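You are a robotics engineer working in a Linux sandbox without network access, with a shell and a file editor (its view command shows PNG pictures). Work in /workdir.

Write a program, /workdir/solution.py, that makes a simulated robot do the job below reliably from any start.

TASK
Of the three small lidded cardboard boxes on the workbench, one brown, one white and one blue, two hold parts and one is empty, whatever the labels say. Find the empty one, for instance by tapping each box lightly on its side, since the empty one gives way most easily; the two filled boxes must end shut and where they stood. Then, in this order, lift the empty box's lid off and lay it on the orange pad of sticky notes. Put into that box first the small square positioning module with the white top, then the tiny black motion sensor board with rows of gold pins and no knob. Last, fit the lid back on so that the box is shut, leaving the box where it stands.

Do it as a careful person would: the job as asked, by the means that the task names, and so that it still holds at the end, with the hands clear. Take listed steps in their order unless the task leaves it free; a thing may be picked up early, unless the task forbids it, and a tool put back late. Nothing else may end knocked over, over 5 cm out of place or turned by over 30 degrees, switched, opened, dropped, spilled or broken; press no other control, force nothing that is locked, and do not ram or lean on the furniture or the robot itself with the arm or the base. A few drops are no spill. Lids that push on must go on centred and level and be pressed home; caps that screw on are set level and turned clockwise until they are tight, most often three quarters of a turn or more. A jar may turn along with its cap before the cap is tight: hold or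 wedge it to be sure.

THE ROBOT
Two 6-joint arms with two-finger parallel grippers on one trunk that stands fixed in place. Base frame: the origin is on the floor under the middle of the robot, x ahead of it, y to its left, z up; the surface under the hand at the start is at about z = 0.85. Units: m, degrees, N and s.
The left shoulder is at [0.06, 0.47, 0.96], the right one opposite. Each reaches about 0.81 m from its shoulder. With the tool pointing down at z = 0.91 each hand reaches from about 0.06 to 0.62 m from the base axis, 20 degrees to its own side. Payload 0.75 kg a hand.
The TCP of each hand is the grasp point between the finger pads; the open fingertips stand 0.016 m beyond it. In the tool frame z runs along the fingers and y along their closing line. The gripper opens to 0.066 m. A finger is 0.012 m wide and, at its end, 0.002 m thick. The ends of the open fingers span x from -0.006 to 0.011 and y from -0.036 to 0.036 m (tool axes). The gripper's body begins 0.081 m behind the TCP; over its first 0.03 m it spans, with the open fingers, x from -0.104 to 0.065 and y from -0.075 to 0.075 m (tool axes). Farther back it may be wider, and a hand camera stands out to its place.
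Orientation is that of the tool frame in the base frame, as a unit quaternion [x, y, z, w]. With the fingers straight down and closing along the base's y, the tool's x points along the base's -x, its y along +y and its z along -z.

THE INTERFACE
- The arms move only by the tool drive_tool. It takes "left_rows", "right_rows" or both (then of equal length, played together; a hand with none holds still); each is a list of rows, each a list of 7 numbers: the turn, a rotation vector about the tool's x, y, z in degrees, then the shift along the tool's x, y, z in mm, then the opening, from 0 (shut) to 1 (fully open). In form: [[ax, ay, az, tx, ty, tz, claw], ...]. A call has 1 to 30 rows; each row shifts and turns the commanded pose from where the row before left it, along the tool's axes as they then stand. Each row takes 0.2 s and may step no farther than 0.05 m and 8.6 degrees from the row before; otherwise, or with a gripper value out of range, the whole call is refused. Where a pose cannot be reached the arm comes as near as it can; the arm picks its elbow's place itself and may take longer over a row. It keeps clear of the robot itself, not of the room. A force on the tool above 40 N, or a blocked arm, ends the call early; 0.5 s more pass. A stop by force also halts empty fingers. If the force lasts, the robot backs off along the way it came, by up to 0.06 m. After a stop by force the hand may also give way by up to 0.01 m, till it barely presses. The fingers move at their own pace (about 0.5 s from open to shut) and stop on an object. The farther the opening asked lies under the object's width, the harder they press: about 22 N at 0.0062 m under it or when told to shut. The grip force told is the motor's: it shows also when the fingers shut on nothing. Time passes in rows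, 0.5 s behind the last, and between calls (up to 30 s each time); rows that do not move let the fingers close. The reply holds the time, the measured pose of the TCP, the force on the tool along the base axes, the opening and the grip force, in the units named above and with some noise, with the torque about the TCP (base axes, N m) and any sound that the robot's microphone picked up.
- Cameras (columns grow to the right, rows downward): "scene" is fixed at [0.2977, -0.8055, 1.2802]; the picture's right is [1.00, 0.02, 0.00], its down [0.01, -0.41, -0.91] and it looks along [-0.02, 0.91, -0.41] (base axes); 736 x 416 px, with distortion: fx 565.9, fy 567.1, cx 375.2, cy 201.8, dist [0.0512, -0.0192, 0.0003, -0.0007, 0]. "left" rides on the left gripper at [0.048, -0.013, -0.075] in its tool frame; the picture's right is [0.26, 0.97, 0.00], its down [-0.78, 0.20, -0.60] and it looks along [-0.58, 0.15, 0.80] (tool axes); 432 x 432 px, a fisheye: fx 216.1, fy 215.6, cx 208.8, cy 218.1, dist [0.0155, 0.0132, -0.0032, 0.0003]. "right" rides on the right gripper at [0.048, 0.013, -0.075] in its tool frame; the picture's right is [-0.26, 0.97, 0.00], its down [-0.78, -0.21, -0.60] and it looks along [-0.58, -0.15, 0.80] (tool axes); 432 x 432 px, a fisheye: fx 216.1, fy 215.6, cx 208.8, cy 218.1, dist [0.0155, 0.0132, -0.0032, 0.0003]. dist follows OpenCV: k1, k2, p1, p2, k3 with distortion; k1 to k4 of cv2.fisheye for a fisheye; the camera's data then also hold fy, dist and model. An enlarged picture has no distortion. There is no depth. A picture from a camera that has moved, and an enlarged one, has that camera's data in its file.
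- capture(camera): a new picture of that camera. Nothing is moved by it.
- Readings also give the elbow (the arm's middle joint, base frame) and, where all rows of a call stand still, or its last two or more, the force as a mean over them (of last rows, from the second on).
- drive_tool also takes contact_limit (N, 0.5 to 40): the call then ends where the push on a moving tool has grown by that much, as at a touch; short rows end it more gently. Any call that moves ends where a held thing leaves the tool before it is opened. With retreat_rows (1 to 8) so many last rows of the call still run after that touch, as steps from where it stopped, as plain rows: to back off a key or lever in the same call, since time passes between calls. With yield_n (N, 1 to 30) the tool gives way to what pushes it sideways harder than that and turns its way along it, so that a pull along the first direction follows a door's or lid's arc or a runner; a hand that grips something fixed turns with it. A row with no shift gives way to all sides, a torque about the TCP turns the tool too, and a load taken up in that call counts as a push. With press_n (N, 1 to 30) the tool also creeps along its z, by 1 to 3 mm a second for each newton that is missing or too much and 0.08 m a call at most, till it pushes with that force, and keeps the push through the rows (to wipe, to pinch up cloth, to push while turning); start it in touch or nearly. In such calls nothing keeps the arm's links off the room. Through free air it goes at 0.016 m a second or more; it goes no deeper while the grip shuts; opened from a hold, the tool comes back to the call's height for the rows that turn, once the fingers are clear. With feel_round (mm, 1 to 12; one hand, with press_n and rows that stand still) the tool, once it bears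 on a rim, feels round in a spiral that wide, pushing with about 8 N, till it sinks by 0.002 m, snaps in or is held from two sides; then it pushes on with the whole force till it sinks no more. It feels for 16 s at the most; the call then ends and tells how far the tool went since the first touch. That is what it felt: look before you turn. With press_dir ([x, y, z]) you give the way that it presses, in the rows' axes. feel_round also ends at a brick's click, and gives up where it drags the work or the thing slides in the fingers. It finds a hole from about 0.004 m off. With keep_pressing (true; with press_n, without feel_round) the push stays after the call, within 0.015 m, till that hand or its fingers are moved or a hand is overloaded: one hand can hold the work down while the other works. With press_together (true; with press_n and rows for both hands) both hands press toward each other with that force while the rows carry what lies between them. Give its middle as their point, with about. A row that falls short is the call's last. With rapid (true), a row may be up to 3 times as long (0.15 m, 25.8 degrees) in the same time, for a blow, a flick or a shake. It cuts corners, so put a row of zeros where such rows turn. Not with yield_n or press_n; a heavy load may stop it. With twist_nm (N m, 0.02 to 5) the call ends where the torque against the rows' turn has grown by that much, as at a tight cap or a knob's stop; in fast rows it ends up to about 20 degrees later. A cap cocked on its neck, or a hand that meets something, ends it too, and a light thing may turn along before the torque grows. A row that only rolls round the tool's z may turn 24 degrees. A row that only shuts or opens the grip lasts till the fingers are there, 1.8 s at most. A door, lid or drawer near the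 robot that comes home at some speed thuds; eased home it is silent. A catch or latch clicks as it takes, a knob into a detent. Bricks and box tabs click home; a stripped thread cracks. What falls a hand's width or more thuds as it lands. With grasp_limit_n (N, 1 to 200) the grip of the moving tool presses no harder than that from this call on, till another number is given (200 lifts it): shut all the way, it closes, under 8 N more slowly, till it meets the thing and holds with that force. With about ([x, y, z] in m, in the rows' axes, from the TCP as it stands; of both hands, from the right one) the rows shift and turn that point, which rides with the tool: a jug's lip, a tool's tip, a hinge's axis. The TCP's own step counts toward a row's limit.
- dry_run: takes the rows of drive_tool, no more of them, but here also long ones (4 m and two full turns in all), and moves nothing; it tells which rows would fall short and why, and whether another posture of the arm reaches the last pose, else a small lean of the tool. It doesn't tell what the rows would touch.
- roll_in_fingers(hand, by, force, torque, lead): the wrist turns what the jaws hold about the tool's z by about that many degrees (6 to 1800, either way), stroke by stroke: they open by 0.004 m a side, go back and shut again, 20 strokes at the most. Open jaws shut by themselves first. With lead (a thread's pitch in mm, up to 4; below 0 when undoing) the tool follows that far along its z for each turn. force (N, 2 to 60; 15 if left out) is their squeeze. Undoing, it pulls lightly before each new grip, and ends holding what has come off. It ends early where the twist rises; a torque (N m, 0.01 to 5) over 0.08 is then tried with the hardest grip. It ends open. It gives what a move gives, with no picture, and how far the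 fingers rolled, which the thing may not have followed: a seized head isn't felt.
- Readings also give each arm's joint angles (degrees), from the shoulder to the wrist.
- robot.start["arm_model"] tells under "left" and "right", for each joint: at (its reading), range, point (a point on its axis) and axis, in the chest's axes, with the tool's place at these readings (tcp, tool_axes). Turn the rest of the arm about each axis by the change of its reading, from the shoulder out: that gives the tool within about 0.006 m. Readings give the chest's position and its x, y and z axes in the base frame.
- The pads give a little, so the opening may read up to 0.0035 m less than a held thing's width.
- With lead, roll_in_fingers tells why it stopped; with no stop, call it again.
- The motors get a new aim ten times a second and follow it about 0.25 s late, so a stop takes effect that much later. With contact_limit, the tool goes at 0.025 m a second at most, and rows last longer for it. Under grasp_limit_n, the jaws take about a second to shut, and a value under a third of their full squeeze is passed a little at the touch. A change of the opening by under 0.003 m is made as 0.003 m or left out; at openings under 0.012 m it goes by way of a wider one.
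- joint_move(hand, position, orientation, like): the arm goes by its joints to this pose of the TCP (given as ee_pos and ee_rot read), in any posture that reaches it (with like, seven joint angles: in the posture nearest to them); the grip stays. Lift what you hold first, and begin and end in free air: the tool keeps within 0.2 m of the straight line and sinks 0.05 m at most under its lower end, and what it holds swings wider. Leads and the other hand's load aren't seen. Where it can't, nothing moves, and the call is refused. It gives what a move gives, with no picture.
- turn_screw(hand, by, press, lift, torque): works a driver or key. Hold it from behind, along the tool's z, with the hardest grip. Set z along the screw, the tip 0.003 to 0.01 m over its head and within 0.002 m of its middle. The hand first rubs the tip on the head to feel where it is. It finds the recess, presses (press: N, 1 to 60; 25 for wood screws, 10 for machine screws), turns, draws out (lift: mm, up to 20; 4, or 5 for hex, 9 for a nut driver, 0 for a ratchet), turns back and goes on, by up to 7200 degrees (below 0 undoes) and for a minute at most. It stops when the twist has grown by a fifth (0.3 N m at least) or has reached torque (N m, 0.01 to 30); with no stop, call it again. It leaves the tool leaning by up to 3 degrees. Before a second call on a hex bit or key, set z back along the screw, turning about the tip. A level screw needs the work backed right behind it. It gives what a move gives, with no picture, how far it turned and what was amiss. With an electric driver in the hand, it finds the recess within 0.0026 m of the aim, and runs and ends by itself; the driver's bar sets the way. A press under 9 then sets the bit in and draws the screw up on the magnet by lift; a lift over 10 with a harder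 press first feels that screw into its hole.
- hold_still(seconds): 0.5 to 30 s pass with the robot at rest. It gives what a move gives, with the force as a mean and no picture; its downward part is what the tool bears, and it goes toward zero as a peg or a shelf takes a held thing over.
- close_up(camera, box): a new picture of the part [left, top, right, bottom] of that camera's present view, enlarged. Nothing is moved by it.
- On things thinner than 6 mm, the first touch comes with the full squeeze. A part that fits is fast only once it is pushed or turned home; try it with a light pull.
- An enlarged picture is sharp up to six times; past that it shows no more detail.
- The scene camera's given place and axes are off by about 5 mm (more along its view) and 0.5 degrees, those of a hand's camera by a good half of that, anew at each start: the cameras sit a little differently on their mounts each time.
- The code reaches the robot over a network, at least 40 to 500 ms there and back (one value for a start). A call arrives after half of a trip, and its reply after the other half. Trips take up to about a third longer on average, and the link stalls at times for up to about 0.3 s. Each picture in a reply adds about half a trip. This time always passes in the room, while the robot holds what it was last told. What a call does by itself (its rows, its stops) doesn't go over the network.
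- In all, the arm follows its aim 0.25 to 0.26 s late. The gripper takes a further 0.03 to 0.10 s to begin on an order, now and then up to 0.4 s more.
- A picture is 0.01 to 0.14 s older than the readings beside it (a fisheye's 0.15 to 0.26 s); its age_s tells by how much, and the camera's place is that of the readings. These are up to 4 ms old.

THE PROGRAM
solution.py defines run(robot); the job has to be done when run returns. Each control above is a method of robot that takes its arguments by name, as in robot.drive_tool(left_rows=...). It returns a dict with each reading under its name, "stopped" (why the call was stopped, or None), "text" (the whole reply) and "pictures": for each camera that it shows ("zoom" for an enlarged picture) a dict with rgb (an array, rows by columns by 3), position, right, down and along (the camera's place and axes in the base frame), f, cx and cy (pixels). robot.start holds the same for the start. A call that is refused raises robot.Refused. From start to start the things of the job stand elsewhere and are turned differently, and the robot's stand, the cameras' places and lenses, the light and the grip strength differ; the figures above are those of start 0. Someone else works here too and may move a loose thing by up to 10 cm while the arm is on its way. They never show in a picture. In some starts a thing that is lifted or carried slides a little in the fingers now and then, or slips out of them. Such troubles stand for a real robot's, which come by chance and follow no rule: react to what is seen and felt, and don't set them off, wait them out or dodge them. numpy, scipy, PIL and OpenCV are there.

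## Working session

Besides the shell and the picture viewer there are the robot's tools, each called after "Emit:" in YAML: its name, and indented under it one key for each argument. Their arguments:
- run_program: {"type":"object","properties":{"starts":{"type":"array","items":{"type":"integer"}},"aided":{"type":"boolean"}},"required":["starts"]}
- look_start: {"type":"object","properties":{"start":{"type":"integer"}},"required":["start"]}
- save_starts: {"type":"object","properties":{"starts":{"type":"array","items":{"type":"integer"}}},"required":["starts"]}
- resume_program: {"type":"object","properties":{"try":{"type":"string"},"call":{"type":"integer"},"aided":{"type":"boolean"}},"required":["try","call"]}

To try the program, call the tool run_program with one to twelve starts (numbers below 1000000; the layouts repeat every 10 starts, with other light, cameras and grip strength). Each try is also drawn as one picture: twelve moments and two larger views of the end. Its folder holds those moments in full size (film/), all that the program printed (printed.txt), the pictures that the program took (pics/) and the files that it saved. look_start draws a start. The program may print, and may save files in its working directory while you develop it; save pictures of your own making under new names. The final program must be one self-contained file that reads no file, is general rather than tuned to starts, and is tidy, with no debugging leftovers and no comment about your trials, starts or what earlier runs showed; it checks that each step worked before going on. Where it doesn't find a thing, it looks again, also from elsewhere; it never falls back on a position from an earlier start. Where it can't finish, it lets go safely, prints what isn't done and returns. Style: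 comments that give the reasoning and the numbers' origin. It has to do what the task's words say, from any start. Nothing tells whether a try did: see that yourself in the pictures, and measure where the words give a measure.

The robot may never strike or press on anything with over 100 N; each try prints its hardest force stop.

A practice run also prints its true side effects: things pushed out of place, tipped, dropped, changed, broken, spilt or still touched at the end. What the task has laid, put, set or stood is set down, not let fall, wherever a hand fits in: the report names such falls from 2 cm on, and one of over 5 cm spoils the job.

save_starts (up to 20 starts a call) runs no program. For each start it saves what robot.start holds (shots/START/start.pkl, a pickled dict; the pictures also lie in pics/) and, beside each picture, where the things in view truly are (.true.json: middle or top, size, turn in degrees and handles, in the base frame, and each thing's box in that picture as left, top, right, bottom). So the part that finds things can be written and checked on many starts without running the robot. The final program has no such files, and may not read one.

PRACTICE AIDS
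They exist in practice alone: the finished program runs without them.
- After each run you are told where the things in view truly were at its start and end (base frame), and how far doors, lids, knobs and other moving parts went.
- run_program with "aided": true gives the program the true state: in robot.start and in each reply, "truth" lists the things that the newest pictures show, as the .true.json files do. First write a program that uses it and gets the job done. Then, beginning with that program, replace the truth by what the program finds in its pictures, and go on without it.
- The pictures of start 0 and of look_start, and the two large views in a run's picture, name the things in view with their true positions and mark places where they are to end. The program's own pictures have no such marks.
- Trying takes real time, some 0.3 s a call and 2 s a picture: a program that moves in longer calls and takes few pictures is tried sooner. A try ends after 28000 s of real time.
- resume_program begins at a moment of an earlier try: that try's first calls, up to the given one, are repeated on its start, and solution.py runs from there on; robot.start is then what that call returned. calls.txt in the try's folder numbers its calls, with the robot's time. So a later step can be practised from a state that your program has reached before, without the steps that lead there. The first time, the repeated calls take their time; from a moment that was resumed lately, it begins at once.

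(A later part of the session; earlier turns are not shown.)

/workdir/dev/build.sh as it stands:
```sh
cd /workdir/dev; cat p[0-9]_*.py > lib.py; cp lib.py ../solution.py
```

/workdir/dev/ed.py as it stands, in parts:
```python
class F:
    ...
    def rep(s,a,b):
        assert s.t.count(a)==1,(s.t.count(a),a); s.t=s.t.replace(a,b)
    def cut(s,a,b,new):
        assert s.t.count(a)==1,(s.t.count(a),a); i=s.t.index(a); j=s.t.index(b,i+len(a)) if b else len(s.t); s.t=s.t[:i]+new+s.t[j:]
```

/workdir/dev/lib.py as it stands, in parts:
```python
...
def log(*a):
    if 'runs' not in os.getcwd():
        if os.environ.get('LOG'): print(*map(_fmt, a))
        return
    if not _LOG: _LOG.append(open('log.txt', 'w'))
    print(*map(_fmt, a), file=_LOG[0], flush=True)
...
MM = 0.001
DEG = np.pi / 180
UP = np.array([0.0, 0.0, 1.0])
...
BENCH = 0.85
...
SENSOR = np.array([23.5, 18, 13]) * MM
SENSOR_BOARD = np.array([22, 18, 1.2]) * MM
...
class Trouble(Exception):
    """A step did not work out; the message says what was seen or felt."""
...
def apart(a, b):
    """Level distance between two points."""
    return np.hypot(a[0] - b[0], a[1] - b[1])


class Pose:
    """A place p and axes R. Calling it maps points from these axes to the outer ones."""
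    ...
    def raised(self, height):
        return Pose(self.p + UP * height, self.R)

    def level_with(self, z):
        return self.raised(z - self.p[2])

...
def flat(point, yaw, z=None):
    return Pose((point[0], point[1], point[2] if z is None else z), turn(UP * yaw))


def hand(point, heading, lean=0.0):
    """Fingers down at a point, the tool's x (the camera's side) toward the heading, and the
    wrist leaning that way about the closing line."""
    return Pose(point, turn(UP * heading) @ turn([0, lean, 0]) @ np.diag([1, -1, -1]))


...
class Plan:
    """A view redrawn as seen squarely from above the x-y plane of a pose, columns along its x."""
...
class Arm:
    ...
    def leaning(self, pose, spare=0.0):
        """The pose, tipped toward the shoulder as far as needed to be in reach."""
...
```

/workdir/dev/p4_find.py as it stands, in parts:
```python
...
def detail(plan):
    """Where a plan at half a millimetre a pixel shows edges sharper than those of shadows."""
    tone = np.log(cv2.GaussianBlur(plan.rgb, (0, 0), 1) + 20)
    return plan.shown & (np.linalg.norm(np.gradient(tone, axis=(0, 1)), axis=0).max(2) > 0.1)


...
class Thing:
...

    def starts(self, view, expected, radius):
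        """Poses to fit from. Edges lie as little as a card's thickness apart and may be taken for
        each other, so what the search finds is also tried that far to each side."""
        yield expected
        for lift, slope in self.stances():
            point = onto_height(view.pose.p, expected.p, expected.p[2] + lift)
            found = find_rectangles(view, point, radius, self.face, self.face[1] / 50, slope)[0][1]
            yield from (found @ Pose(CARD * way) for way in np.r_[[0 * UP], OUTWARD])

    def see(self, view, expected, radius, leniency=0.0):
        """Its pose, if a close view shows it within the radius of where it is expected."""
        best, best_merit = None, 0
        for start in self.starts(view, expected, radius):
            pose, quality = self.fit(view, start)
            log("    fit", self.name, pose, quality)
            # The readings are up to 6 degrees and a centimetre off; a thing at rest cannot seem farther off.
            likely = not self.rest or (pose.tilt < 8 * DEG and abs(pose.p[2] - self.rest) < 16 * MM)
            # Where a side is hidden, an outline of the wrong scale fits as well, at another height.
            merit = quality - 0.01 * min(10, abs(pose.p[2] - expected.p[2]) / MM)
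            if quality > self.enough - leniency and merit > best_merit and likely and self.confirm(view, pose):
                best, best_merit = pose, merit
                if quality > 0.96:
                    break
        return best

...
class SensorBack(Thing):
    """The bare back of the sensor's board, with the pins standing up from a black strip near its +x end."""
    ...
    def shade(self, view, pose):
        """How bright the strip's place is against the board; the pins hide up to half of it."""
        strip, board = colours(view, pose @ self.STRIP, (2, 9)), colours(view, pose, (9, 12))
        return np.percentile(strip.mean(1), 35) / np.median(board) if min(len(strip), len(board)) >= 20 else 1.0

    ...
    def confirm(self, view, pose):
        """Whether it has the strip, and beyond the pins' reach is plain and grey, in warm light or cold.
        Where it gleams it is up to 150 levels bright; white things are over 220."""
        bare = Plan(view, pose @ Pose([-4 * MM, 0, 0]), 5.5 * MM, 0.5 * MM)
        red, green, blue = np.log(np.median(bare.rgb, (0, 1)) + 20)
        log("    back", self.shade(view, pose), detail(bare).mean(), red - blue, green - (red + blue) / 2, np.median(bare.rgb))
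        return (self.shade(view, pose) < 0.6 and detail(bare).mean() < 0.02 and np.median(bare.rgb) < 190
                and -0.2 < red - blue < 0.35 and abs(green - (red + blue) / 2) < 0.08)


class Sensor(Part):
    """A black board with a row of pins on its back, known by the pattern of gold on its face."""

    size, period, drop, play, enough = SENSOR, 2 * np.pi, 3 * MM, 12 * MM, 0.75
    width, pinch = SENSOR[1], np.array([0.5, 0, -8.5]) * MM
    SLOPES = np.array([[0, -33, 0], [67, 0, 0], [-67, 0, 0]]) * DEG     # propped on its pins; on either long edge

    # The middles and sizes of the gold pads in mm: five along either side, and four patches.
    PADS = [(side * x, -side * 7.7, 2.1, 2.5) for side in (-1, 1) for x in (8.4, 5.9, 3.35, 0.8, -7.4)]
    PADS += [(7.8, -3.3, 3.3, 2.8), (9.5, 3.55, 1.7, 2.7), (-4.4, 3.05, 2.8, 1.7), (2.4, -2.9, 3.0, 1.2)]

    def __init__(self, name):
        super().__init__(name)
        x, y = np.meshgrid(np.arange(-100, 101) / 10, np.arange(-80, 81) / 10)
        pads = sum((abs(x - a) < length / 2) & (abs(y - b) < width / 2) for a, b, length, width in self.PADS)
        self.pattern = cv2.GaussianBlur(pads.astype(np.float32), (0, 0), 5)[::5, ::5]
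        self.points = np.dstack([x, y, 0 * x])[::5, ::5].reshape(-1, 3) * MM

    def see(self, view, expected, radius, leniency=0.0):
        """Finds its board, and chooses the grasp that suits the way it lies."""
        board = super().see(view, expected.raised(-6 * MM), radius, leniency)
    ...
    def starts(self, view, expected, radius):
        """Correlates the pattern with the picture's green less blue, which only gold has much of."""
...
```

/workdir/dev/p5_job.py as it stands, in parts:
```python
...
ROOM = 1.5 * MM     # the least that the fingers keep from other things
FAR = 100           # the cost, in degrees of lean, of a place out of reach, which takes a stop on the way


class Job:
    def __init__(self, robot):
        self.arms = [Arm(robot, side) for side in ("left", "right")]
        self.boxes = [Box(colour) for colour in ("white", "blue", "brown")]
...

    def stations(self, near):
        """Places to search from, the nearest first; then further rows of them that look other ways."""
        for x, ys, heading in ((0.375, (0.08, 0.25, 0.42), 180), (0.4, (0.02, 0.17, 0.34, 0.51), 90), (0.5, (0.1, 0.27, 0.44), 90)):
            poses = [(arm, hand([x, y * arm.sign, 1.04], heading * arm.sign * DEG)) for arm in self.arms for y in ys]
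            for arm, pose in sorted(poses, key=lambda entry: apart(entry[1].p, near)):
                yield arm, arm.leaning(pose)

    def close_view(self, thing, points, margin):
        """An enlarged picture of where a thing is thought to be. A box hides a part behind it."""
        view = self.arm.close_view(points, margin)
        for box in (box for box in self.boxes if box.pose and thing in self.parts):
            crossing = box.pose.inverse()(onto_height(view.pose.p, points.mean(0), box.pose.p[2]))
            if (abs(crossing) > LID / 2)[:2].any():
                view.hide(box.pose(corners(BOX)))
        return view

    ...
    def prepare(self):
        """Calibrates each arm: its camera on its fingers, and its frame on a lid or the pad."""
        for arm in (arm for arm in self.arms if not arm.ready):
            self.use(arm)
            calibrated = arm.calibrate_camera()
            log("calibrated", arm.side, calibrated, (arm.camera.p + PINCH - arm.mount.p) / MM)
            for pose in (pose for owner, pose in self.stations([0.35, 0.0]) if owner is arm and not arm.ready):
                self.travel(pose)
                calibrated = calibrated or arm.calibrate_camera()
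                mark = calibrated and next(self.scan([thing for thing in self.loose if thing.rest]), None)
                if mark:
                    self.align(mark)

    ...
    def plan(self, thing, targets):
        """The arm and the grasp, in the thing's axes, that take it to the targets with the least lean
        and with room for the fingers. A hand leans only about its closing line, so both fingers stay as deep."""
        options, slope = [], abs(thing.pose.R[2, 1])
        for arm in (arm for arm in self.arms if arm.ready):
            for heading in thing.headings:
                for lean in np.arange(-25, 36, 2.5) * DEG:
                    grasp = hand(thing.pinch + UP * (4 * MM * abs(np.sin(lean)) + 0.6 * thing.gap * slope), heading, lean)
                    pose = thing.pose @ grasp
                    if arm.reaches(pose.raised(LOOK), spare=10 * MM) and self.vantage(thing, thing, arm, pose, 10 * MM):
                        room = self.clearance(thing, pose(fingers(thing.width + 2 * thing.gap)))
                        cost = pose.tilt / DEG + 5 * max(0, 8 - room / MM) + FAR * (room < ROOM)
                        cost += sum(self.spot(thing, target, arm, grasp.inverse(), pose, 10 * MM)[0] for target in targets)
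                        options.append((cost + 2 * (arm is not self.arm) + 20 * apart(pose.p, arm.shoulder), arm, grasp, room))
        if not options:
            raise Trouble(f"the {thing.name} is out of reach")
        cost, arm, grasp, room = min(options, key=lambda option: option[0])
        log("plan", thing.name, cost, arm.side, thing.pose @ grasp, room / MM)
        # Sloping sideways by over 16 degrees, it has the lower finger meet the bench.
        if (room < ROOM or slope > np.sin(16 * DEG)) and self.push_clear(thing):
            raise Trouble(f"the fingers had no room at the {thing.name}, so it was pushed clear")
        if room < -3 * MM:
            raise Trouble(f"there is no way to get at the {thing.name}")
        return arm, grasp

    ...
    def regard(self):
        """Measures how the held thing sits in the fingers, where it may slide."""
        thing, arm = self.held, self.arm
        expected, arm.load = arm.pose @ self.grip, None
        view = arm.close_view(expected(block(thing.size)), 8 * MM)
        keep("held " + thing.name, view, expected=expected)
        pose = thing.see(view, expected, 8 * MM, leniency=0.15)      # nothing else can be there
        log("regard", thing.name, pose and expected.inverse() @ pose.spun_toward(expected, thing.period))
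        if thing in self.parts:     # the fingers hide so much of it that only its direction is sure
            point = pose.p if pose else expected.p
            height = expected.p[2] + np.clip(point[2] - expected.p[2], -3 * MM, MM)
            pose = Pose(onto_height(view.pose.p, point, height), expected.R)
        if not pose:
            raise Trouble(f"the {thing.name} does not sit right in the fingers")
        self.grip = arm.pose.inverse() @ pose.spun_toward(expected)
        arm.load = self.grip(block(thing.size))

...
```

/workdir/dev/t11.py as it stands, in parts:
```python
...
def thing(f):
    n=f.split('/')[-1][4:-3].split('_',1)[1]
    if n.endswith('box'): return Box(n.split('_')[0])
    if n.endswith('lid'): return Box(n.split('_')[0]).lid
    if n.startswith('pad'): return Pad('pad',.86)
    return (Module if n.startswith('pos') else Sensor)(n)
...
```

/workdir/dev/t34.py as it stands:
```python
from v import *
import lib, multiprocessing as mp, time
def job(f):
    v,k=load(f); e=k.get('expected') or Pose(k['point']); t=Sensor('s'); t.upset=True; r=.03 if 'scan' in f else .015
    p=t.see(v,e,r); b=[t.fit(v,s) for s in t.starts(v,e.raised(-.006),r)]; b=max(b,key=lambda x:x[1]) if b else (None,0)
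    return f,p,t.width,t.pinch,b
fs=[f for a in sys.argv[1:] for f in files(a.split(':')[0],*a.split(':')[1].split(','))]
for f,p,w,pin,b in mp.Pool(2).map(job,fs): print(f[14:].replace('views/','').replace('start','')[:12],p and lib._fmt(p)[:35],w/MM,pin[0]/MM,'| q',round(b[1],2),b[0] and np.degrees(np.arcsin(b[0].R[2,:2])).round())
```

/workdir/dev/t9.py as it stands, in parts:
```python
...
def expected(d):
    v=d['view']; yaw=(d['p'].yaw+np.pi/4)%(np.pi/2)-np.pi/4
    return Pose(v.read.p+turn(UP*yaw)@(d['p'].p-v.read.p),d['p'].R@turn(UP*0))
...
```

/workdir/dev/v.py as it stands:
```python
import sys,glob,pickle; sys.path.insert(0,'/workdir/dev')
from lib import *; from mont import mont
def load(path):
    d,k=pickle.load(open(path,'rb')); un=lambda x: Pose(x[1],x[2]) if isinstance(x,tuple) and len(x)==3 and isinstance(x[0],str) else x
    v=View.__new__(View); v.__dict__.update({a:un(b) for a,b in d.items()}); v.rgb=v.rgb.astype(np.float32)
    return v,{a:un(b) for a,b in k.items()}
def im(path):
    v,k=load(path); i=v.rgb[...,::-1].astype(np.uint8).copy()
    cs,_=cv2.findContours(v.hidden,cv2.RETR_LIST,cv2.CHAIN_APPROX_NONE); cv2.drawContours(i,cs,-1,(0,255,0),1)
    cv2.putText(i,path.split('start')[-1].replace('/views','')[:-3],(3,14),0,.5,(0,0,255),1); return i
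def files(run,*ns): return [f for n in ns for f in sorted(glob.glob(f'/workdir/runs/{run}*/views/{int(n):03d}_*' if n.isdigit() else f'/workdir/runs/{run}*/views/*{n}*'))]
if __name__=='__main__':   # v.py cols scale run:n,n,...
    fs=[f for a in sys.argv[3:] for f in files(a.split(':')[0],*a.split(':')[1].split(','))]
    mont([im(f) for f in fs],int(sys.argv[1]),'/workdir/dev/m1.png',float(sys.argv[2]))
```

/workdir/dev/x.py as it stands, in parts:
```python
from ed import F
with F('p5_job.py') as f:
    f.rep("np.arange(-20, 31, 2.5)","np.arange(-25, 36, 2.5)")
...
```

```bash
cd /workdir/dev && python3 - <<'EOF'
from ed import F
with F('p4_find.py') as f:
    f.rep('''    def see(self, view, expected, radius, leniency=0.0):
        """Its pose, if a close view shows it within the radius of where it is expected."""
        best, best_merit = None, 0
''','''    def see(self, view, expected, radius, held=False):
        """Its pose, if a close view shows it within the radius of where it is expected. In the fingers
        a poorer fit will do, since nothing else can be there."""
        best, best_merit = None, 0
''')
    f.rep("quality > self.enough - leniency and","quality > self.enough - 0.15 * held and")
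    f.cut('''        """Whether it has the strip, and beyond''','''class Sensor(Part)''','''        """Whether it has the strip, and beyond the pins' reach is plain and grey. Warm light makes it up to
        25 levels redder than blue. Where it gleams it is up to 175 levels bright; white things are over 220."""
        bare = Plan(view, pose @ Pose([-4 * MM, 0, 0]), 5.5 * MM, 0.5 * MM)
        red, green, blue = np.median(bare.rgb, (0, 1))
        log("    back", self.shade(view, pose), detail(bare).mean(), red - blue, green - (red + blue) / 2, np.median(bare.rgb))
        return (self.shade(view, pose) < 0.6 and detail(bare).mean() < 0.02 and green < 195
                and -25 < red - blue < 38 and abs(green - (red + blue) / 2) < 10)


''')
    f.rep('''    width, pinch = SENSOR[1], np.array([0.5, 0, -8.5]) * MM
    SLOPES = np.array([[0, -33, 0], [67, 0, 0], [-67, 0, 0]]) * DEG     # propped on its pins; on either long edge
''','''    SLOPES = np.array([[0, -33, 0], [67, 0, 0], [-67, 0, 0]]) * DEG     # propped on its pins; on either long edge

    # Width, pinch and headings for each way it may lie. On edge it is taken by the board's ends, with
    # the camera before its face; face down by the 8 mm row of pins, since the board is too flat on the bench.
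    GRASPS = {"face up": (SENSOR[1], np.array([0.5, 0, -8.5]) * MM, (0, np.pi)),
              "on edge": (SENSOR_BOARD[0], np.array([0.5, 0, -8.5]) * MM, (0,)),
              "face down": (SENSOR[1], SensorBack.STRIP.p - 6.5 * MM * UP, (0, np.pi))}
''')
    f.rep('''        self.points = np.dstack([x, y, 0 * x])[::5, ::5].reshape(-1, 3) * MM
''','''        self.points = np.dstack([x, y, 0 * x])[::5, ::5].reshape(-1, 3) * MM
        self.lie = "face up"
        self.width, self.pinch, self.headings = self.GRASPS[self.lie]
''')
    f.cut('''    def see(self, view, expected, radius, leniency=0.0):
        """Finds its board''','''    def starts(self, view, expected, radius):
        """Correlates''','''    def see(self, view, expected, radius, held=False):
        """Also notes the way it lies, which in the fingers cannot change."""
        for lie, pose in self.lies(view, expected, radius, held):
            if lie == self.lie or not held:
                self.lie = lie
                self.width, self.pinch, self.headings = self.GRASPS[lie]
                return pose
        return None

    def lies(self, view, expected, radius, held):
        """The ways in which its board can be seen to lie, each with the pose of the block round it."""
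        board = super().see(view, expected.raised(-6 * MM), radius, held)
        if board and abs(board.R[2, 1]) < 0.5:
            yield "face up", flat(board.p, board.yaw) @ Pose(np.array([2.4, 0, 6]) * MM)
        elif board:
            yield "on edge", flat(board.p, np.arctan2(*board.R[1::-1, 2])) @ Pose(np.array([-2, 0, 5]) * MM)
        level = max(expected.p[2] - 10 * MM, BENCH + 3 * MM)
        board = self.upset and SensorBack(self.name).see(view, expected.level_with(level), radius)
        if board:
            yield "face down", board.raised(10 * MM)

''')
with F('p5_job.py') as f:
    f.rep("thing.see(view, expected, 8 * MM, leniency=0.15)      # nothing else can be there","thing.see(view, expected, 8 * MM, held=True)")
    f.rep('''        if not options:
            raise Trouble(f"the {thing.name} is out of reach")''','''        if not options:
            thing.lost = True
            raise Trouble(f"the {thing.name} is out of reach")''')
    f.cut('''    def stations(self, near):''','''    def close_view(self, thing''','''    def stations(self, near, rows=STATIONS):
        """Places to search from, row by row, and in each row the nearest first."""
        for x, ys, heading in rows:
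            poses = [(arm, hand([x, y * arm.sign, 1.04], heading * arm.sign * DEG)) for arm in self.arms for y in ys]
            for arm, pose in sorted(poses, key=lambda entry: apart(entry[1].p, near)):
                yield arm, arm.leaning(pose)

''')
    f.rep('''which takes a stop on the way
''','''which takes a stop on the way

# Rows of places from which the left hand searches, as x, ys and heading; the right hand's are their mirror
# image. A search covers 0.2 m around, and the first two rows all that is in easy reach.
STATIONS = ((0.375, (0.08, 0.25, 0.42), 180), (0.4, (0.02, 0.17, 0.34, 0.51), 90), (0.5, (0.1, 0.27, 0.44), 90))
''')
    f.rep("for owner, pose in self.stations([0.35, 0.0]) if owner","for owner, pose in self.stations([0.35, 0.0], STATIONS[:2]) if owner")
EOF
cat ed.py; sh build.sh; sed -n '/^class SensorBack/,/def starts/p' p4_find.py; python3 t34.py 038_start2:70,71,73,96,97,200 035_start4:34,35,73,74 035_start7:54,55,296 035_start2:45,48,49
```

```text
class F:
    def __init__(s,n): s.n='/workdir/dev/'+n; s.t=open(s.n).read()
    def __enter__(s): return s
    def __exit__(s,*e):
        if e[0] is None: open(s.n,'w').write(s.t)
    def rep(s,a,b):
        assert s.t.count(a)==1,(s.t.count(a),a); s.t=s.t.replace(a,b)
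    def cut(s,a,b,new):
        assert s.t.count(a)==1,(s.t.count(a),a); i=s.t.index(a); j=s.t.index(b,i+len(a)) if b else len(s.t); s.t=s.t[:i]+new+s.t[j:]
class SensorBack(Thing):
    """The bare back of the sensor's board, with the pins standing up from a black strip near its +x end."""

    face, enough = SENSOR_BOARD, 0.62       # on the mat, a side may not stand out
    STRIP = Pose([7.5 * MM, 0, 0])

    def shade(self, view, pose):
        """How bright the strip's place is against the board; the pins hide up to half of it."""
        strip, board = colours(view, pose @ self.STRIP, (2, 9)), colours(view, pose, (9, 12))
        return np.percentile(strip.mean(1), 35) / np.median(board) if min(len(strip), len(board)) >= 20 else 1.0

    def fit(self, view, start):
        pose, quality = fit_outline([view], block_outline(self.face), start, (20 * MM, 3 * DEG, 3 * DEG), 1.2 * MM)
        ways = [flat(pose.p, pose.yaw + spin) for spin in (0, np.pi)]
        return min(ways, key=lambda way: self.shade(view, way)), quality

    def confirm(self, view, pose):
        """Whether it has the strip, and beyond the pins' reach is plain and grey. Warm light makes it up to
        25 levels redder than blue. Where it gleams it is up to 175 levels bright; white things are over 220."""
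        bare = Plan(view, pose @ Pose([-4 * MM, 0, 0]), 5.5 * MM, 0.5 * MM)
        red, green, blue = np.median(bare.rgb, (0, 1))
        log("    back", self.shade(view, pose), detail(bare).mean(), red - blue, green - (red + blue) / 2, np.median(bare.rgb))
        return (self.shade(view, pose) < 0.6 and detail(bare).mean() < 0.02 and green < 195
                and -25 < red - blue < 38 and abs(green - (red + blue) / 2) < 10)


class Sensor(Part):
    """A black board with a row of pins on its back, known by the pattern of gold on its face."""

    size, period, drop, play, enough = SENSOR, 2 * np.pi, 3 * MM, 12 * MM, 0.75
    SLOPES = np.array([[0, -33, 0], [67, 0, 0], [-67, 0, 0]]) * DEG     # propped on its pins; on either long edge

    # Width, pinch and headings for each way it may lie. On edge it is taken by the board's ends, with
    # the camera before its face; face down by the 8 mm row of pins, since the board is too flat on the bench.
    GRASPS = {"face up": (SENSOR[1], np.array([0.5, 0, -8.5]) * MM, (0, np.pi)),
              "on edge": (SENSOR_BOARD[0], np.array([0.5, 0, -8.5]) * MM, (0,)),
              "face down": (SENSOR[1], SensorBack.STRIP.p - 6.5 * MM * UP, (0, np.pi))}

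    # The middles and sizes of the gold pads in mm: five along either side, and four patches.
    PADS = [(side * x, -side * 7.7, 2.1, 2.5) for side in (-1, 1) for x in (8.4, 5.9, 3.35, 0.8, -7.4)]
    PADS += [(7.8, -3.3, 3.3, 2.8), (9.5, 3.55, 1.7, 2.7), (-4.4, 3.05, 2.8, 1.7), (2.4, -2.9, 3.0, 1.2)]

    def __init__(self, name):
        super().__init__(name)
        x, y = np.meshgrid(np.arange(-100, 101) / 10, np.arange(-80, 81) / 10)
        pads = sum((abs(x - a) < length / 2) & (abs(y - b) < width / 2) for a, b, length, width in self.PADS)
        self.pattern = cv2.GaussianBlur(pads.astype(np.float32), (0, 0), 5)[::5, ::5]
        self.points = np.dstack([x, y, 0 * x])[::5, ::5].reshape(-1, 3) * MM
        self.lie = "face up"
        self.width, self.pinch, self.headings = self.GRASPS[self.lie]

    def see(self, view, expected, radius, held=False):
        """Also notes the way it lies, which in the fingers cannot change."""
        for lie, pose in self.lies(view, expected, radius, held):
            if lie == self.lie or not held:
                self.lie = lie
                self.width, self.pinch, self.headings = self.GRASPS[lie]
                return pose
        return None

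    def lies(self, view, expected, radius, held):
        """The ways in which its board can be seen to lie, each with the pose of the block round it."""
        board = super().see(view, expected.raised(-6 * MM), radius, held)
        if board and abs(board.R[2, 1]) < 0.5:
            yield "face up", flat(board.p, board.yaw) @ Pose(np.array([2.4, 0, 6]) * MM)
        elif board:
            yield "on edge", flat(board.p, np.arctan2(*board.R[1::-1, 2])) @ Pose(np.array([-2, 0, 5]) * MM)
        level = max(expected.p[2] - 10 * MM, BENCH + 3 * MM)
        board = self.upset and SensorBack(self.name).see(view, expected.level_with(level), radius)
        if board:
            yield "face down", board.raised(10 * MM)

    def starts(self, view, expected, radius):
038_2/070_sc <[ 424.4 -271.3  866.4] yaw 93.5 ti 18.0 7.5 | q 0.6 [36. -1.]
038_2/071_lo <[ 425.2 -272.9  861.6] yaw 94.4 ti 18.0 7.5 | q 0.6 [50.  6.]
038_2/073_sc <[ 425.  -273.1  861. ] yaw 94.3 ti 18.0 7.5 | q 0.61 [  2. -62.]
038_2/096_sc <[ 424.  -271.   867.8] yaw 93.7 ti 18.0 7.5 | q 0.61 [  1. -81.]
038_2/097_lo <[ 425.  -273.   861.6] yaw 94.3 ti 18.0 7.5 | q 0.57 [39.  1.]
038_2/200_sc <[ 419.2 -270.   879.9] yaw 94.1 ti 18.0 7.5 | q 0.64 [44.  7.]
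035_4/034_sc <[466.3 -63.5 860.1] yaw -150.4 til 18.0 7.5 | q 0.62 [ 9. 73.]
035_4/035_lo <[468.4 -65.5 864.6] yaw -151.0 til 18.0 7.5 | q 0.62 [40. 10.]
035_4/073_sc <[487.5 -47.5 844. ] yaw -157.7 til 18.0 7.5 | q 0.61 [38. -4.]
035_4/074_lo <[478.3 -53.  864.3] yaw -159.5 til 18.0 7.5 | q 0.6 [-21.  61.]
035_7/054_sc <[418.6 134.2 859.7] yaw 67.2 tilt  18.0 7.5 | q 0.64 [-15. -69.]
035_7/055_lo <[417.  133.4 862.4] yaw 65.6 tilt  18.0 7.5 | q 0.57 [ 5. 68.]
035_7/296_sc None 18.0 0.5 | q 0.62 [-6. 72.]
035_2/045_sc <[ 314.6 -248.6  881.5] yaw 57.1 ti 18.0 7.5 | q 0.64 [47. -2.]
035_2/048_sc <[ 316.3 -246.3  863.3] yaw 57.3 ti 18.0 7.5 | q 0.63 [54.  2.]
035_2/049_lo <[ 316.3 -246.4  862.7] yaw 57.7 ti 18.0 7.5 | q 0.67 [63. -7.]
```

```bash
cd /workdir/dev && sh build.sh && tail -5 ../solution.py && python3 -c "import ast;ast.parse(open('../solution.py').read())"; df -h /workdir | tail -1
```

```text
        print(f"Giving up ({trouble}). Not done: {'; '.join(to_do)}.")
    try:
        job.recover()
    except (Trouble, robot.Refused) as trouble:
        print(f"The {job.arm.side} hand could not be cleared: {trouble}.")
/dev/vda        252G  9.9G   72G  13% /
```

Emit:
run_program:
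  starts: [27,28,21,22,23,24,25,29,30,36]

```text
start 27: the program ran to its end; ended at 596 s after 319 calls; force stops 0; side effects: none; picture: runs/039_start27/film.png
truly, at the start (base frame, m): 
truly, at the end (base frame, m): box lid middle [0.381, 0.237, 0.869], turned -89.0 degrees; sticky notes middle [0.238, -0.037, 0.855], turned -9.0 degrees; positioning module middle [0.384, 0.226, 0.855], turned 91.0 degrees; parts box middle [0.382, 0.237, 0.861], turned -89.0 degrees; motion sensor board middle [0.382, 0.25, 0.858], turned -90.0 degrees; box lid middle [0.28, 0.397, 0.869], turned -90.0 degrees; parts box middle [0.28, 0.397, 0.861], turned -90.0 degrees; box lid middle [0.25, 0.237, 0.869], turned -90.0 degrees; parts box middle [0.25, 0.237, 0.861], turned -90.0 degrees; brass tip cleaner middle [0.56, -0.51, 0.863], turned -90.0 degrees; solder wire middle [0.538, -0.602, 0.876]; iron cord middle [0.551, -0.582, 0.857]; solder spool middle [0.57, -0.605, 0.888], turned to -0.0 degrees (shut 0.0, open 360.0); soldering iron middle [0.629, -0.425, 0.891], turned 0.0 degrees; solder reel stand middle [0.57, -0.605, 0.874], turned -90.0 degrees; test probe middle [0.615, 0.365, 0.857], turned -90.0 degrees
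truly, parts that move: solder spool turns from 0 (shut) to 360 (open) degrees: -0 at the start, -0 to -0 on the way, -0 at the end; servo tester switch turns from -12 (shut) to 12 (open) degrees: -12 at the start, -12 to -12 on the way, -12 at the end; servo tester dial turns from -90 (shut) to 90 (open) degrees: 0 at the start, 0 to 0 on the way, 0 at the end; encoder knob turns from 0 (shut) to 360 (open) degrees: 0 at the start, 0 to 0 on the way, 0 at the end; minus contact spring slides from 0 (shut) to 2 (open) mm: -0 at the start, -0 to -0 on the way, -0 at the end
The white box is empty.
Trouble: the motion sensor board is not where it was expected.
Done: both parts are in the white box, and it is shut.

start 28: the program ran to its end; ended at 634 s after 387 calls; force stops 0; side effects: none; picture: runs/039_start28/film.png
truly, at the start (base frame, m): box lid middle [0.38, 0.195, 0.869], turned -90.0 degrees; sticky notes middle [0.293, 0.091, 0.855], turned -40.0 degrees; positioning module middle [0.418, 0.274, 0.853], turned 63.0 degrees; parts box middle [0.38, 0.195, 0.861], turned -90.0 degrees; motion sensor board middle [0.433, 0.158, 0.856], turned -56.0 degrees; brass tip cleaner middle [0.56, -0.56, 0.863], turned -90.0 degrees; soldering iron middle [0.629, -0.475, 0.891], turned 0.0 degrees; iron cord middle [0.552, -0.632, 0.857]; solder spool middle [0.57, -0.655, 0.888], turned to -0.0 degrees (shut 0.0, open 360.0); box lid middle [0.28, 0.355, 0.869], turned -90.0 degrees; solder reel stand middle [0.57, -0.655, 0.874], turned -90.0 degrees; parts box middle [0.28, 0.355, 0.861], turned -90.0 degrees; header board middle [0.63, -0.345, 0.858], turned -90.0 degrees; iron rest middle [0.657, -0.475, 0.876], turned -90.0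 degrees; probe lead middle [0.542, 0.474, 0.857]; box lid middle [0.25, 0.195, 0.869], turned -90.0 degrees
truly, at the end (base frame, m): box lid middle [0.38, 0.196, 0.869], turned -90.0 degrees; sticky notes middle [0.293, 0.091, 0.855], turned -40.0 degrees; positioning module middle [0.374, 0.206, 0.855], turned 91.0 degrees; parts box middle [0.38, 0.196, 0.861], turned -90.0 degrees; motion sensor board middle [0.382, 0.178, 0.858], turned -1.0 degrees; box lid middle [0.28, 0.355, 0.869], turned -90.0 degrees; parts box middle [0.28, 0.355, 0.861], turned -90.0 degrees; box lid middle [0.25, 0.195, 0.869], turned -90.0 degrees; parts box middle [0.25, 0.195, 0.861], turned -90.0 degrees; probe lead middle [0.542, 0.474, 0.857]; brass tip cleaner middle [0.56, -0.56, 0.863], turned -90.0 degrees; soldering iron middle [0.629, -0.475, 0.891], turned 0.0 degrees; iron cord middle [0.552, -0.632, 0.857]; probe lead middle [0.61, 0.445, 0.86]; solder spool middle [0.57, -0.655, 0.888], turned to -0.0 degrees (shut 0.0, open 360.0); solder reel stand middle [0.57, -0.655, 0.874], turned -90.0 degrees
truly, parts that move: solder spool turns from 0 (shut) to 360 (open) degrees: -0 at the start, -0 to -0 on the way, -0 at the end; encoder knob turns from 0 (shut) to 360 (open) degrees: 0 at the start, 0 to 0 on the way, 0 at the end; servo tester switch turns from -12 (shut) to 12 (open) degrees: -12 at the start, -12 to -12 on the way, -12 at the end; servo tester dial turns from -90 (shut) to 90 (open) degrees: 0 at the start, 0 to 0 on the way, 0 at the end; minus contact spring slides from 0 (shut) to 2 (open) mm: -0 at the start, -0 to -0 on the way, -0 at the end
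The white box is empty.
Trouble: the left arm was stopped: stopped in row 11 (left hand): the held thing left the tool; the commanded pose is now the measured one.
Trouble: the fingers had no room at the white lid, so it was pushed clear.
Trouble: the left arm was stopped: stopped in row 9 (left hand): the held thing left the tool; the commanded pose is now the measured one.
Done: both parts are in the white box, and it is shut.

start 21: the program ran to its end; ended at 3504 s after 2229 calls; force stops 0; side effects: none; picture: runs/039_start21/film.png
truly, at the start (base frame, m): box lid middle [0.38, 0.039, 0.869], turned -90.0 degrees; sticky notes middle [0.293, -0.118, 0.855], turned 144.0 degrees; positioning module middle [0.432, 0.132, 0.853], turned -139.0 degrees; parts box middle [0.38, 0.039, 0.861], turned -90.0 degrees; motion sensor board middle [0.378, -0.123, 0.856], turned 39.0 degrees; box lid middle [0.28, 0.199, 0.869], turned -90.0 degrees; parts box middle [0.28, 0.199, 0.861], turned -90.0 degrees; box lid middle [0.25, 0.039, 0.869], turned -90.0 degrees; parts box middle [0.25, 0.039, 0.861], turned -90.0 degrees; black lead middle [0.499, -0.083, 0.864]; encoder knob middle [0.509, -0.031, 0.875], turned to 0.0 degrees (shut 0.0, open 360.0); red lead middle [0.503, 0.095, 0.865]; rotary encoder middle [0.513, -0.031, 0.859], turned -87.0 degrees; charger board middle [0.516, -0.01, 0.854], turned -89.0 degrees; servo lead middle [0.561, -0.118, 0.856]; display module middle [0.513, 0.016, 0.854], turned -88.0 degrees
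truly, at the end (base frame, m): box lid middle [0.38, 0.039, 0.869], turned -90.0 degrees; sticky notes middle [0.293, -0.118, 0.855], turned 144.0 degrees; positioning module middle [0.432, 0.132, 0.853], turned -139.0 degrees; parts box middle [0.38, 0.039, 0.861], turned -90.0 degrees; motion sensor board middle [0.378, -0.123, 0.856], turned 39.0 degrees; box lid middle [0.28, 0.199, 0.869], turned -90.0 degrees; parts box middle [0.28, 0.199, 0.861], turned -90.0 degrees; probe lead middle [0.542, 0.474, 0.857]; brass tip cleaner middle [0.56, -0.56, 0.863], turned -90.0 degrees; solder wire middle [0.538, -0.652, 0.876]; soldering iron middle [0.629, -0.475, 0.891], turned 0.0 degrees; iron cord middle [0.551, -0.632, 0.857]; probe lead middle [0.61, 0.445, 0.86]; solder spool middle [0.57, -0.655, 0.888], turned to -0.0 degrees (shut 0.0, open 360.0); solder reel stand middle [0.57, -0.655, 0.874], turned -90.0 degrees; test probe middle [0.615, 0.315, 0.857], turned -90.0 degrees
truly, parts that move: encoder knob turns from 0 (shut) to 360 (open) degrees: 0 at the start, 0 to 0 on the way, 0 at the end; solder spool turns from 0 (shut) to 360 (open) degrees: -0 at the start, -0 to -0 on the way, -0 at the end; plus contact spring slides from 0 (shut) to 2 (open) mm: -0 at the start, -0 to -0 on the way, -0 at the end; servo tester switch turns from -12 (shut) to 12 (open) degrees: -12 at the start, -12 to -12 on the way, -12 at the end; servo tester dial turns from -90 (shut) to 90 (open) degrees: 0 at the start, 0 to 0 on the way, 0 at the end; meter dial turns from -60 (shut) to 60 (open) degrees: -60 at the start, -60 to -60 on the way, -60 at the end; hot plate switch turns from -12 (shut) to 12 (open) degrees: -12 at the start, -12 to -12 on the way, -12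 at the end
Trouble: not found: pad of sticky notes.
Trouble: not found: pad of sticky notes.
Trouble: not found: pad of sticky notes.
Trouble: not found: pad of sticky notes.
Trouble: not found: pad of sticky notes.
Trouble: not found: pad of sticky notes.
Trouble: not found: pad of sticky notes.
Trouble: not found: pad of sticky notes.
Trouble: not found: pad of sticky notes.
Trouble: not found: pad of sticky notes.
Trouble: not found: pad of sticky notes.
Trouble: not found: pad of sticky notes.
Giving up (no success in 12 tries). Not done: find the empty box and lay its lid on the pad; put the positioning module in; put the motion sensor board in; fit the lid back on.

start 22: the program ran to its end; ended at 579 s after 345 calls; force stops 0; side effects: none; picture: runs/039_start22/film.png
truly, at the start (base frame, m): 
truly, at the end (base frame, m): box lid middle [0.381, -0.04, 0.869], turned -91.0 degrees; sticky notes middle [0.312, -0.309, 0.855], turned 141.0 degrees; positioning module middle [0.381, -0.049, 0.855], turned 89.0 degrees; parts box middle [0.381, -0.039, 0.861], turned -91.0 degrees; motion sensor board middle [0.382, -0.022, 0.858], turned 179.0 degrees; probe lead middle [0.542, 0.524, 0.857]; brass tip cleaner middle [0.56, -0.51, 0.863], turned -90.0 degrees; solder wire middle [0.538, -0.602, 0.876]; iron cord middle [0.551, -0.582, 0.857]; solder spool middle [0.57, -0.605, 0.888], turned to -0.0 degrees (shut 0.0, open 360.0); box lid middle [0.28, 0.121, 0.869], turned -90.0 degrees; soldering iron middle [0.629, -0.425, 0.891], turned 0.0 degrees; parts box middle [0.28, 0.121, 0.861], turned -90.0 degrees; solder reel stand middle [0.57, -0.605, 0.874], turned -90.0 degrees; probe lead middle [0.61, 0.495, 0.86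]; test probe middle [0.615, 0.365, 0.857], turned -90.0 degrees
truly, parts that move: solder spool turns from 0 (shut) to 360 (open) degrees: -0 at the start, -0 to -0 on the way, -0 at the end; servo tester switch turns from -12 (shut) to 12 (open) degrees: -12 at the start, -12 to -12 on the way, -12 at the end; servo tester dial turns from -90 (shut) to 90 (open) degrees: 0 at the start, 0 to 0 on the way, 0 at the end; encoder knob turns from 0 (shut) to 360 (open) degrees: 0 at the start, 0 to 0 on the way, 0 at the end
The white box is empty.
Trouble: the motion sensor board is not where it was expected.
Done: both parts are in the white box, and it is shut.

start 23: the program ran to its end; ended at 723 s after 396 calls; force stops 0; side effects: none; picture: runs/039_start23/film.png
truly, at the start (base frame, m): box lid middle [0.38, 0.044, 0.869], turned -90.0 degrees; sticky notes middle [0.256, -0.132, 0.855], turned -22.0 degrees; positioning module middle [0.328, 0.102, 0.853], turned 42.0 degrees; parts box middle [0.38, 0.044, 0.861], turned -90.0 degrees; motion sensor board middle [0.392, -0.116, 0.856], turned -65.0 degrees; box lid middle [0.25, 0.044, 0.869], turned -90.0 degrees; parts box middle [0.25, 0.044, 0.861], turned -90.0 degrees; box lid middle [0.28, 0.204, 0.869], turned -90.0 degrees; parts box middle [0.28, 0.204, 0.861], turned -90.0 degrees; black lead middle [0.499, -0.083, 0.864]; encoder knob middle [0.509, -0.031, 0.875], turned to 0.0 degrees (shut 0.0, open 360.0); rotary encoder middle [0.513, -0.031, 0.859], turned -87.0 degrees; red lead middle [0.503, 0.095, 0.865]; charger board middle [0.516, -0.01, 0.854], turned -89.0 degrees; servo lead middle [0.561, -0.118, 0.856]; display module middle [0.513, 0.016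, 0.854], turned -88.0 degrees
truly, at the end (base frame, m): box lid middle [0.38, 0.044, 0.869], turned -90.0 degrees; sticky notes middle [0.256, -0.132, 0.855], turned -22.0 degrees; positioning module middle [0.376, 0.056, 0.855], turned -90.0 degrees; parts box middle [0.38, 0.044, 0.861], turned -90.0 degrees; motion sensor board middle [0.386, 0.04, 0.858], turned 88.0 degrees; box lid middle [0.28, 0.204, 0.869], turned -90.0 degrees; parts box middle [0.28, 0.204, 0.861], turned -90.0 degrees; probe lead middle [0.542, 0.474, 0.857]; brass tip cleaner middle [0.56, -0.56, 0.863], turned -90.0 degrees; solder wire middle [0.538, -0.652, 0.876]; soldering iron middle [0.629, -0.475, 0.891], turned 0.0 degrees; iron cord middle [0.551, -0.632, 0.857]; solder spool middle [0.57, -0.655, 0.888], turned to -0.0 degrees (shut 0.0, open 360.0); solder reel stand middle [0.57, -0.655, 0.874], turned -90.0 degrees; header board middle [0.63, -0.345, 0.858], turned -90.0 degrees; iron rest middle [0.657, -0.475, 0.876], turned -90.0 degrees
truly, parts that move: encoder knob turns from 0 (shut) to 360 (open) degrees: 0 at the start, 0 to 0 on the way, 0 at the end; solder spool turns from 0 (shut) to 360 (open) degrees: -0 at the start, -0 to -0 on the way, -0 at the end; plus contact spring slides from 0 (shut) to 2 (open) mm: -0 at the start, -0 to -0 on the way, -0 at the end; servo tester switch turns from -12 (shut) to 12 (open) degrees: -12 at the start, -12 to -12 on the way, -12 at the end; servo tester dial turns from -90 (shut) to 90 (open) degrees: 0 at the start, 0 to 0 on the way, 0 at the end; meter dial turns from -60 (shut) to 60 (open) degrees: -60 at the start, -60 to -60 on the way, -60 at the end
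The white box is empty.
Trouble: the left arm was stopped: stopped in row 12 (left hand): the held thing left the tool; the commanded pose is now the measured one.
Done: both parts are in the white box, and it is shut.

start 24: the program ran to its end; ended at 350 s after 241 calls; force stops 0; side effects: none; picture: runs/039_start24/film.png
truly, at the start (base frame, m): 
truly, at the end (base frame, m): box lid middle [0.378, 0.113, 0.869], turned -90.0 degrees; sticky notes middle [0.315, -0.007, 0.855], turned -66.0 degrees; positioning module middle [0.38, 0.102, 0.855], turned 179.0 degrees; parts box middle [0.379, 0.112, 0.861], turned -90.0 degrees; motion sensor board middle [0.378, 0.124, 0.858], turned -91.0 degrees; box lid middle [0.28, 0.271, 0.869], turned -90.0 degrees; parts box middle [0.28, 0.271, 0.861], turned -90.0 degrees; probe lead middle [0.542, 0.424, 0.857]; brass tip cleaner middle [0.56, -0.61, 0.863], turned -90.0 degrees; soldering iron middle [0.629, -0.525, 0.891], turned 0.0 degrees; box lid middle [0.25, 0.111, 0.869], turned -90.0 degrees; servo plug middle [0.573, -0.286, 0.853], turned 0.0 degrees; parts box middle [0.25, 0.111, 0.861], turned -90.0 degrees; header board middle [0.63, -0.395, 0.858], turned -90.0 degrees; iron cord middle [0.552, -0.682, 0.857]; solder spool middle [0.57, -0.705, 0.888], turned to -0.0 degrees (shut 0.0, open 360.0)
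truly, parts that move: solder spool turns from 0 (shut) to 360 (open) degrees: -0 at the start, -0 to -0 on the way, -0 at the end
The white box is empty.
Done: both parts are in the white box, and it is shut.

start 25: the program ran to its end; ended at 573 s after 406 calls; force stops 0; side effects: none; picture: runs/039_start25/film.png
truly, at the start (base frame, m): 
truly, at the end (base frame, m): box lid middle [0.38, -0.055, 0.869], turned -90.0 degrees; sticky notes middle [0.239, -0.156, 0.855], turned -21.0 degrees; positioning module middle [0.381, -0.045, 0.855], turned 90.0 degrees; parts box middle [0.38, -0.055, 0.861], turned -90.0 degrees; probe lead middle [0.542, 0.524, 0.857]; brass tip cleaner middle [0.56, -0.51, 0.863], turned -90.0 degrees; solder wire middle [0.538, -0.602, 0.876]; iron cord middle [0.552, -0.582, 0.857]; solder spool middle [0.57, -0.605, 0.888], turned to -0.0 degrees (shut 0.0, open 360.0); soldering iron middle [0.629, -0.425, 0.891], turned 0.0 degrees; solder reel stand middle [0.57, -0.605, 0.874], turned -90.0 degrees; probe lead middle [0.61, 0.495, 0.86]; box lid middle [0.28, 0.105, 0.869], turned -90.0 degrees; test probe middle [0.615, 0.365, 0.857], turned -90.0 degrees; parts box middle [0.28, 0.105, 0.861], turned -90.0 degrees; red lead middle [0.503, 0.145, 0.865]
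truly, parts that move: solder spool turns from 0 (shut) to 360 (open) degrees: -0 at the start, -0 to -0 on the way, -0 at the end; servo tester switch turns from -12 (shut) to 12 (open) degrees: -12 at the start, -12 to -12 on the way, -12 at the end; servo tester dial turns from -90 (shut) to 90 (open) degrees: 0 at the start, 0 to 0 on the way, 0 at the end; encoder knob turns from 0 (shut) to 360 (open) degrees: 0 at the start, 0 to 0 on the way, 0 at the end
The white box is empty.
Trouble: the white lid does not sit right on the white box.
Trouble: the white lid does not sit right on the white box.
Done: both parts are in the white box, and it is shut.

start 29: the program ran to its end; ended at 577 s after 381 calls; force stops 0; side effects: none; picture: runs/039_start29/film.png
truly, at the start (base frame, m): box lid middle [0.38, -0.19, 0.869], turned -90.0 degrees; sticky notes middle [0.239, -0.439, 0.855], turned -57.0 degrees; positioning module middle [0.434, -0.073, 0.853], turned 37.0 degrees; parts box middle [0.38, -0.19, 0.861], turned -90.0 degrees; motion sensor board middle [0.351, -0.277, 0.856], turned 148.0 degrees; probe lead middle [0.542, 0.424, 0.857]; probe lead middle [0.61, 0.395, 0.86]; brass tip cleaner middle [0.56, -0.61, 0.863], turned -90.0 degrees; soldering iron middle [0.629, -0.525, 0.891], turned 0.0 degrees; meter dial middle [0.69, 0.45, 0.89], turned to -60.0 degrees (shut -60.0, open 60.0); solder wire middle [0.538, -0.702, 0.876]; iron cord middle [0.552, -0.682, 0.857]; hot plate switch middle [0.641, 0.647, 0.877], turned to -12.0 degrees (shut -12.0, open 12.0); solder spool middle [0.57, -0.705, 0.888], turned to -0.0 degrees (shut 0.0, open 360.0); test probe middle [0.615, 0.265, 0.857], turned -90.0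 degrees; multimeter middle [0.696, 0.45, 0.873], turned -90.0 degrees
truly, at the end (base frame, m): box lid middle [0.379, -0.19, 0.869], turned -90.0 degrees; sticky notes middle [0.239, -0.439, 0.855], turned -57.0 degrees; parts box middle [0.38, -0.19, 0.861], turned -90.0 degrees; box lid middle [0.25, -0.19, 0.869], turned -90.0 degrees; probe lead middle [0.542, 0.424, 0.857]; parts box middle [0.25, -0.19, 0.861], turned -90.0 degrees; brass tip cleaner middle [0.56, -0.61, 0.863], turned -90.0 degrees; soldering iron middle [0.629, -0.525, 0.891], turned 0.0 degrees; probe lead middle [0.61, 0.395, 0.86]; solder wire middle [0.538, -0.702, 0.876]; header board middle [0.63, -0.395, 0.858], turned -90.0 degrees; iron cord middle [0.552, -0.682, 0.857]; solder spool middle [0.57, -0.705, 0.888], turned to -0.0 degrees (shut 0.0, open 360.0); test probe middle [0.615, 0.265, 0.857], turned -90.0 degrees; solder reel stand middle [0.57, -0.705, 0.874], turned -90.0 degrees; iron rest middle [0.657, -0.525, 0.876], turned -90.0 degrees
truly, parts that move: meter dial turns from -60 (shut) to 60 (open) degrees: -60 at the start, -60 to -60 on the way, -60 at the end; hot plate switch turns from -12 (shut) to 12 (open) degrees: -12 at the start, -12 to -12 on the way, -12 at the end; solder spool turns from 0 (shut) to 360 (open) degrees: -0 at the start, -0 to -0 on the way, -0 at the end; encoder knob turns from 0 (shut) to 360 (open) degrees: 0 at the start, 0 to 0 on the way, 0 at the end; servo tester switch turns from -12 (shut) to 12 (open) degrees: -12 at the start, -12 to -12 on the way, -12 at the end; servo tester dial turns from -90 (shut) to 90 (open) degrees: 0 at the start, 0 to 0 on the way, 0 at the end; minus contact spring slides from 0 (shut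) to 2 (open) mm: -0 at the start, -0 to -0 on the way, -0 at the end
The white box is empty.
Trouble: the right arm was stopped: stopped in row 13 (right hand): the held thing left the tool; the commanded pose is now the measured one.
Done: both parts are in the white box, and it is shut.

start 30: the program ran to its end; ended at 451 s after 291 calls; force stops 0; side effects: none; picture: runs/039_start30/film.png
truly, at the start (base frame, m): 
truly, at the end (base frame, m): box lid middle [0.43, -0.017, 0.869], turned -90.0 degrees; sticky notes middle [0.384, -0.257, 0.855], turned 122.0 degrees; positioning module middle [0.433, -0.035, 0.855], turned 1.0 degrees; parts box middle [0.43, -0.017, 0.861], turned -90.0 degrees; motion sensor board middle [0.432, 0.002, 0.858], turned 94.0 degrees; box lid middle [0.33, 0.143, 0.869], turned -90.0 degrees; parts box middle [0.33, 0.143, 0.861], turned -90.0 degrees; probe lead middle [0.592, 0.524, 0.857]; solder wire middle [0.588, -0.602, 0.876]; brass tip cleaner middle [0.61, -0.51, 0.863], turned -90.0 degrees; iron cord middle [0.602, -0.582, 0.857]; solder spool middle [0.62, -0.605, 0.888], turned to -0.0 degrees (shut 0.0, open 360.0); soldering iron middle [0.679, -0.425, 0.891], turned 0.0 degrees; solder reel stand middle [0.62, -0.605, 0.874], turned -90.0 degrees; probe lead middle [0.66, 0.495, 0.86]; test probe middle [0.665, 0.365, 0.857], turned -90.0 degrees
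truly, parts that move: encoder knob turns from 0 (shut) to 360 (open) degrees: 0 at the start, 0 to 0 on the way, 0 at the end; solder spool turns from 0 (shut) to 360 (open) degrees: -0 at the start, -0 to -0 on the way, -0 at the end; servo tester switch turns from -12 (shut) to 12 (open) degrees: -12 at the start, -12 to -12 on the way, -12 at the end; servo tester dial turns from -90 (shut) to 90 (open) degrees: 0 at the start, 0 to 0 on the way, 0 at the end
The white box is empty.
Trouble: the positioning module is not where it was expected.
Done: both parts are in the white box, and it is shut.

start 36: the program ran to its end; ended at 416 s after 271 calls; force stops 0; side effects: none; picture: runs/039_start36/film.png
truly, at the start (base frame, m): box lid middle [0.38, 0.191, 0.869], turned -90.0 degrees; sticky notes middle [0.305, 0.008, 0.855], turned -172.0 degrees; positioning module middle [0.421, 0.283, 0.853], turned -79.0 degrees; parts box middle [0.38, 0.191, 0.861], turned -90.0 degrees; motion sensor board middle [0.407, 0.111, 0.856], turned 137.0 degrees; box lid middle [0.28, 0.351, 0.869], turned -90.0 degrees; parts box middle [0.28, 0.351, 0.861], turned -90.0 degrees; brass tip cleaner middle [0.56, -0.56, 0.863], turned -90.0 degrees; soldering iron middle [0.629, -0.475, 0.891], turned 0.0 degrees; iron cord middle [0.552, -0.632, 0.857]; box lid middle [0.25, 0.191, 0.869], turned -90.0 degrees; parts box middle [0.25, 0.191, 0.861], turned -90.0 degrees; solder reel stand middle [0.57, -0.655, 0.874], turned -90.0 degrees; header board middle [0.63, -0.345, 0.858], turned -90.0 degrees; iron rest middle [0.657, -0.475, 0.876], turned -90.0 degrees; probe lead middle [0.542, 0.474, 0.857]
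truly, at the end (base frame, m): box lid middle [0.381, 0.192, 0.869], turned -90.0 degrees; sticky notes middle [0.305, 0.008, 0.855], turned -172.0 degrees; positioning module middle [0.38, 0.184, 0.855], turned -90.0 degrees; parts box middle [0.381, 0.191, 0.861], turned -90.0 degrees; motion sensor board middle [0.38, 0.207, 0.858], turned 90.0 degrees; box lid middle [0.28, 0.351, 0.869], turned -90.0 degrees; parts box middle [0.28, 0.351, 0.861], turned -90.0 degrees; box lid middle [0.25, 0.191, 0.869], turned -90.0 degrees; parts box middle [0.25, 0.191, 0.861], turned -90.0 degrees; probe lead middle [0.542, 0.474, 0.857]; brass tip cleaner middle [0.56, -0.56, 0.863], turned -90.0 degrees; soldering iron middle [0.629, -0.475, 0.891], turned 0.0 degrees; iron cord middle [0.552, -0.632, 0.857]; probe lead middle [0.61, 0.445, 0.86]; solder spool middle [0.57, -0.655, 0.888], turned to -0.0 degrees (shut 0.0, open 360.0); solder reel stand middle [0.57, -0.655, 0.874], turned -90.0 degrees
truly, parts that move: solder spool turns from 0 (shut) to 360 (open) degrees: -0 at the start, -0 to -0 on the way, -0 at the end
The white box is empty.
Done: both parts are in the white box, and it is shut.
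```

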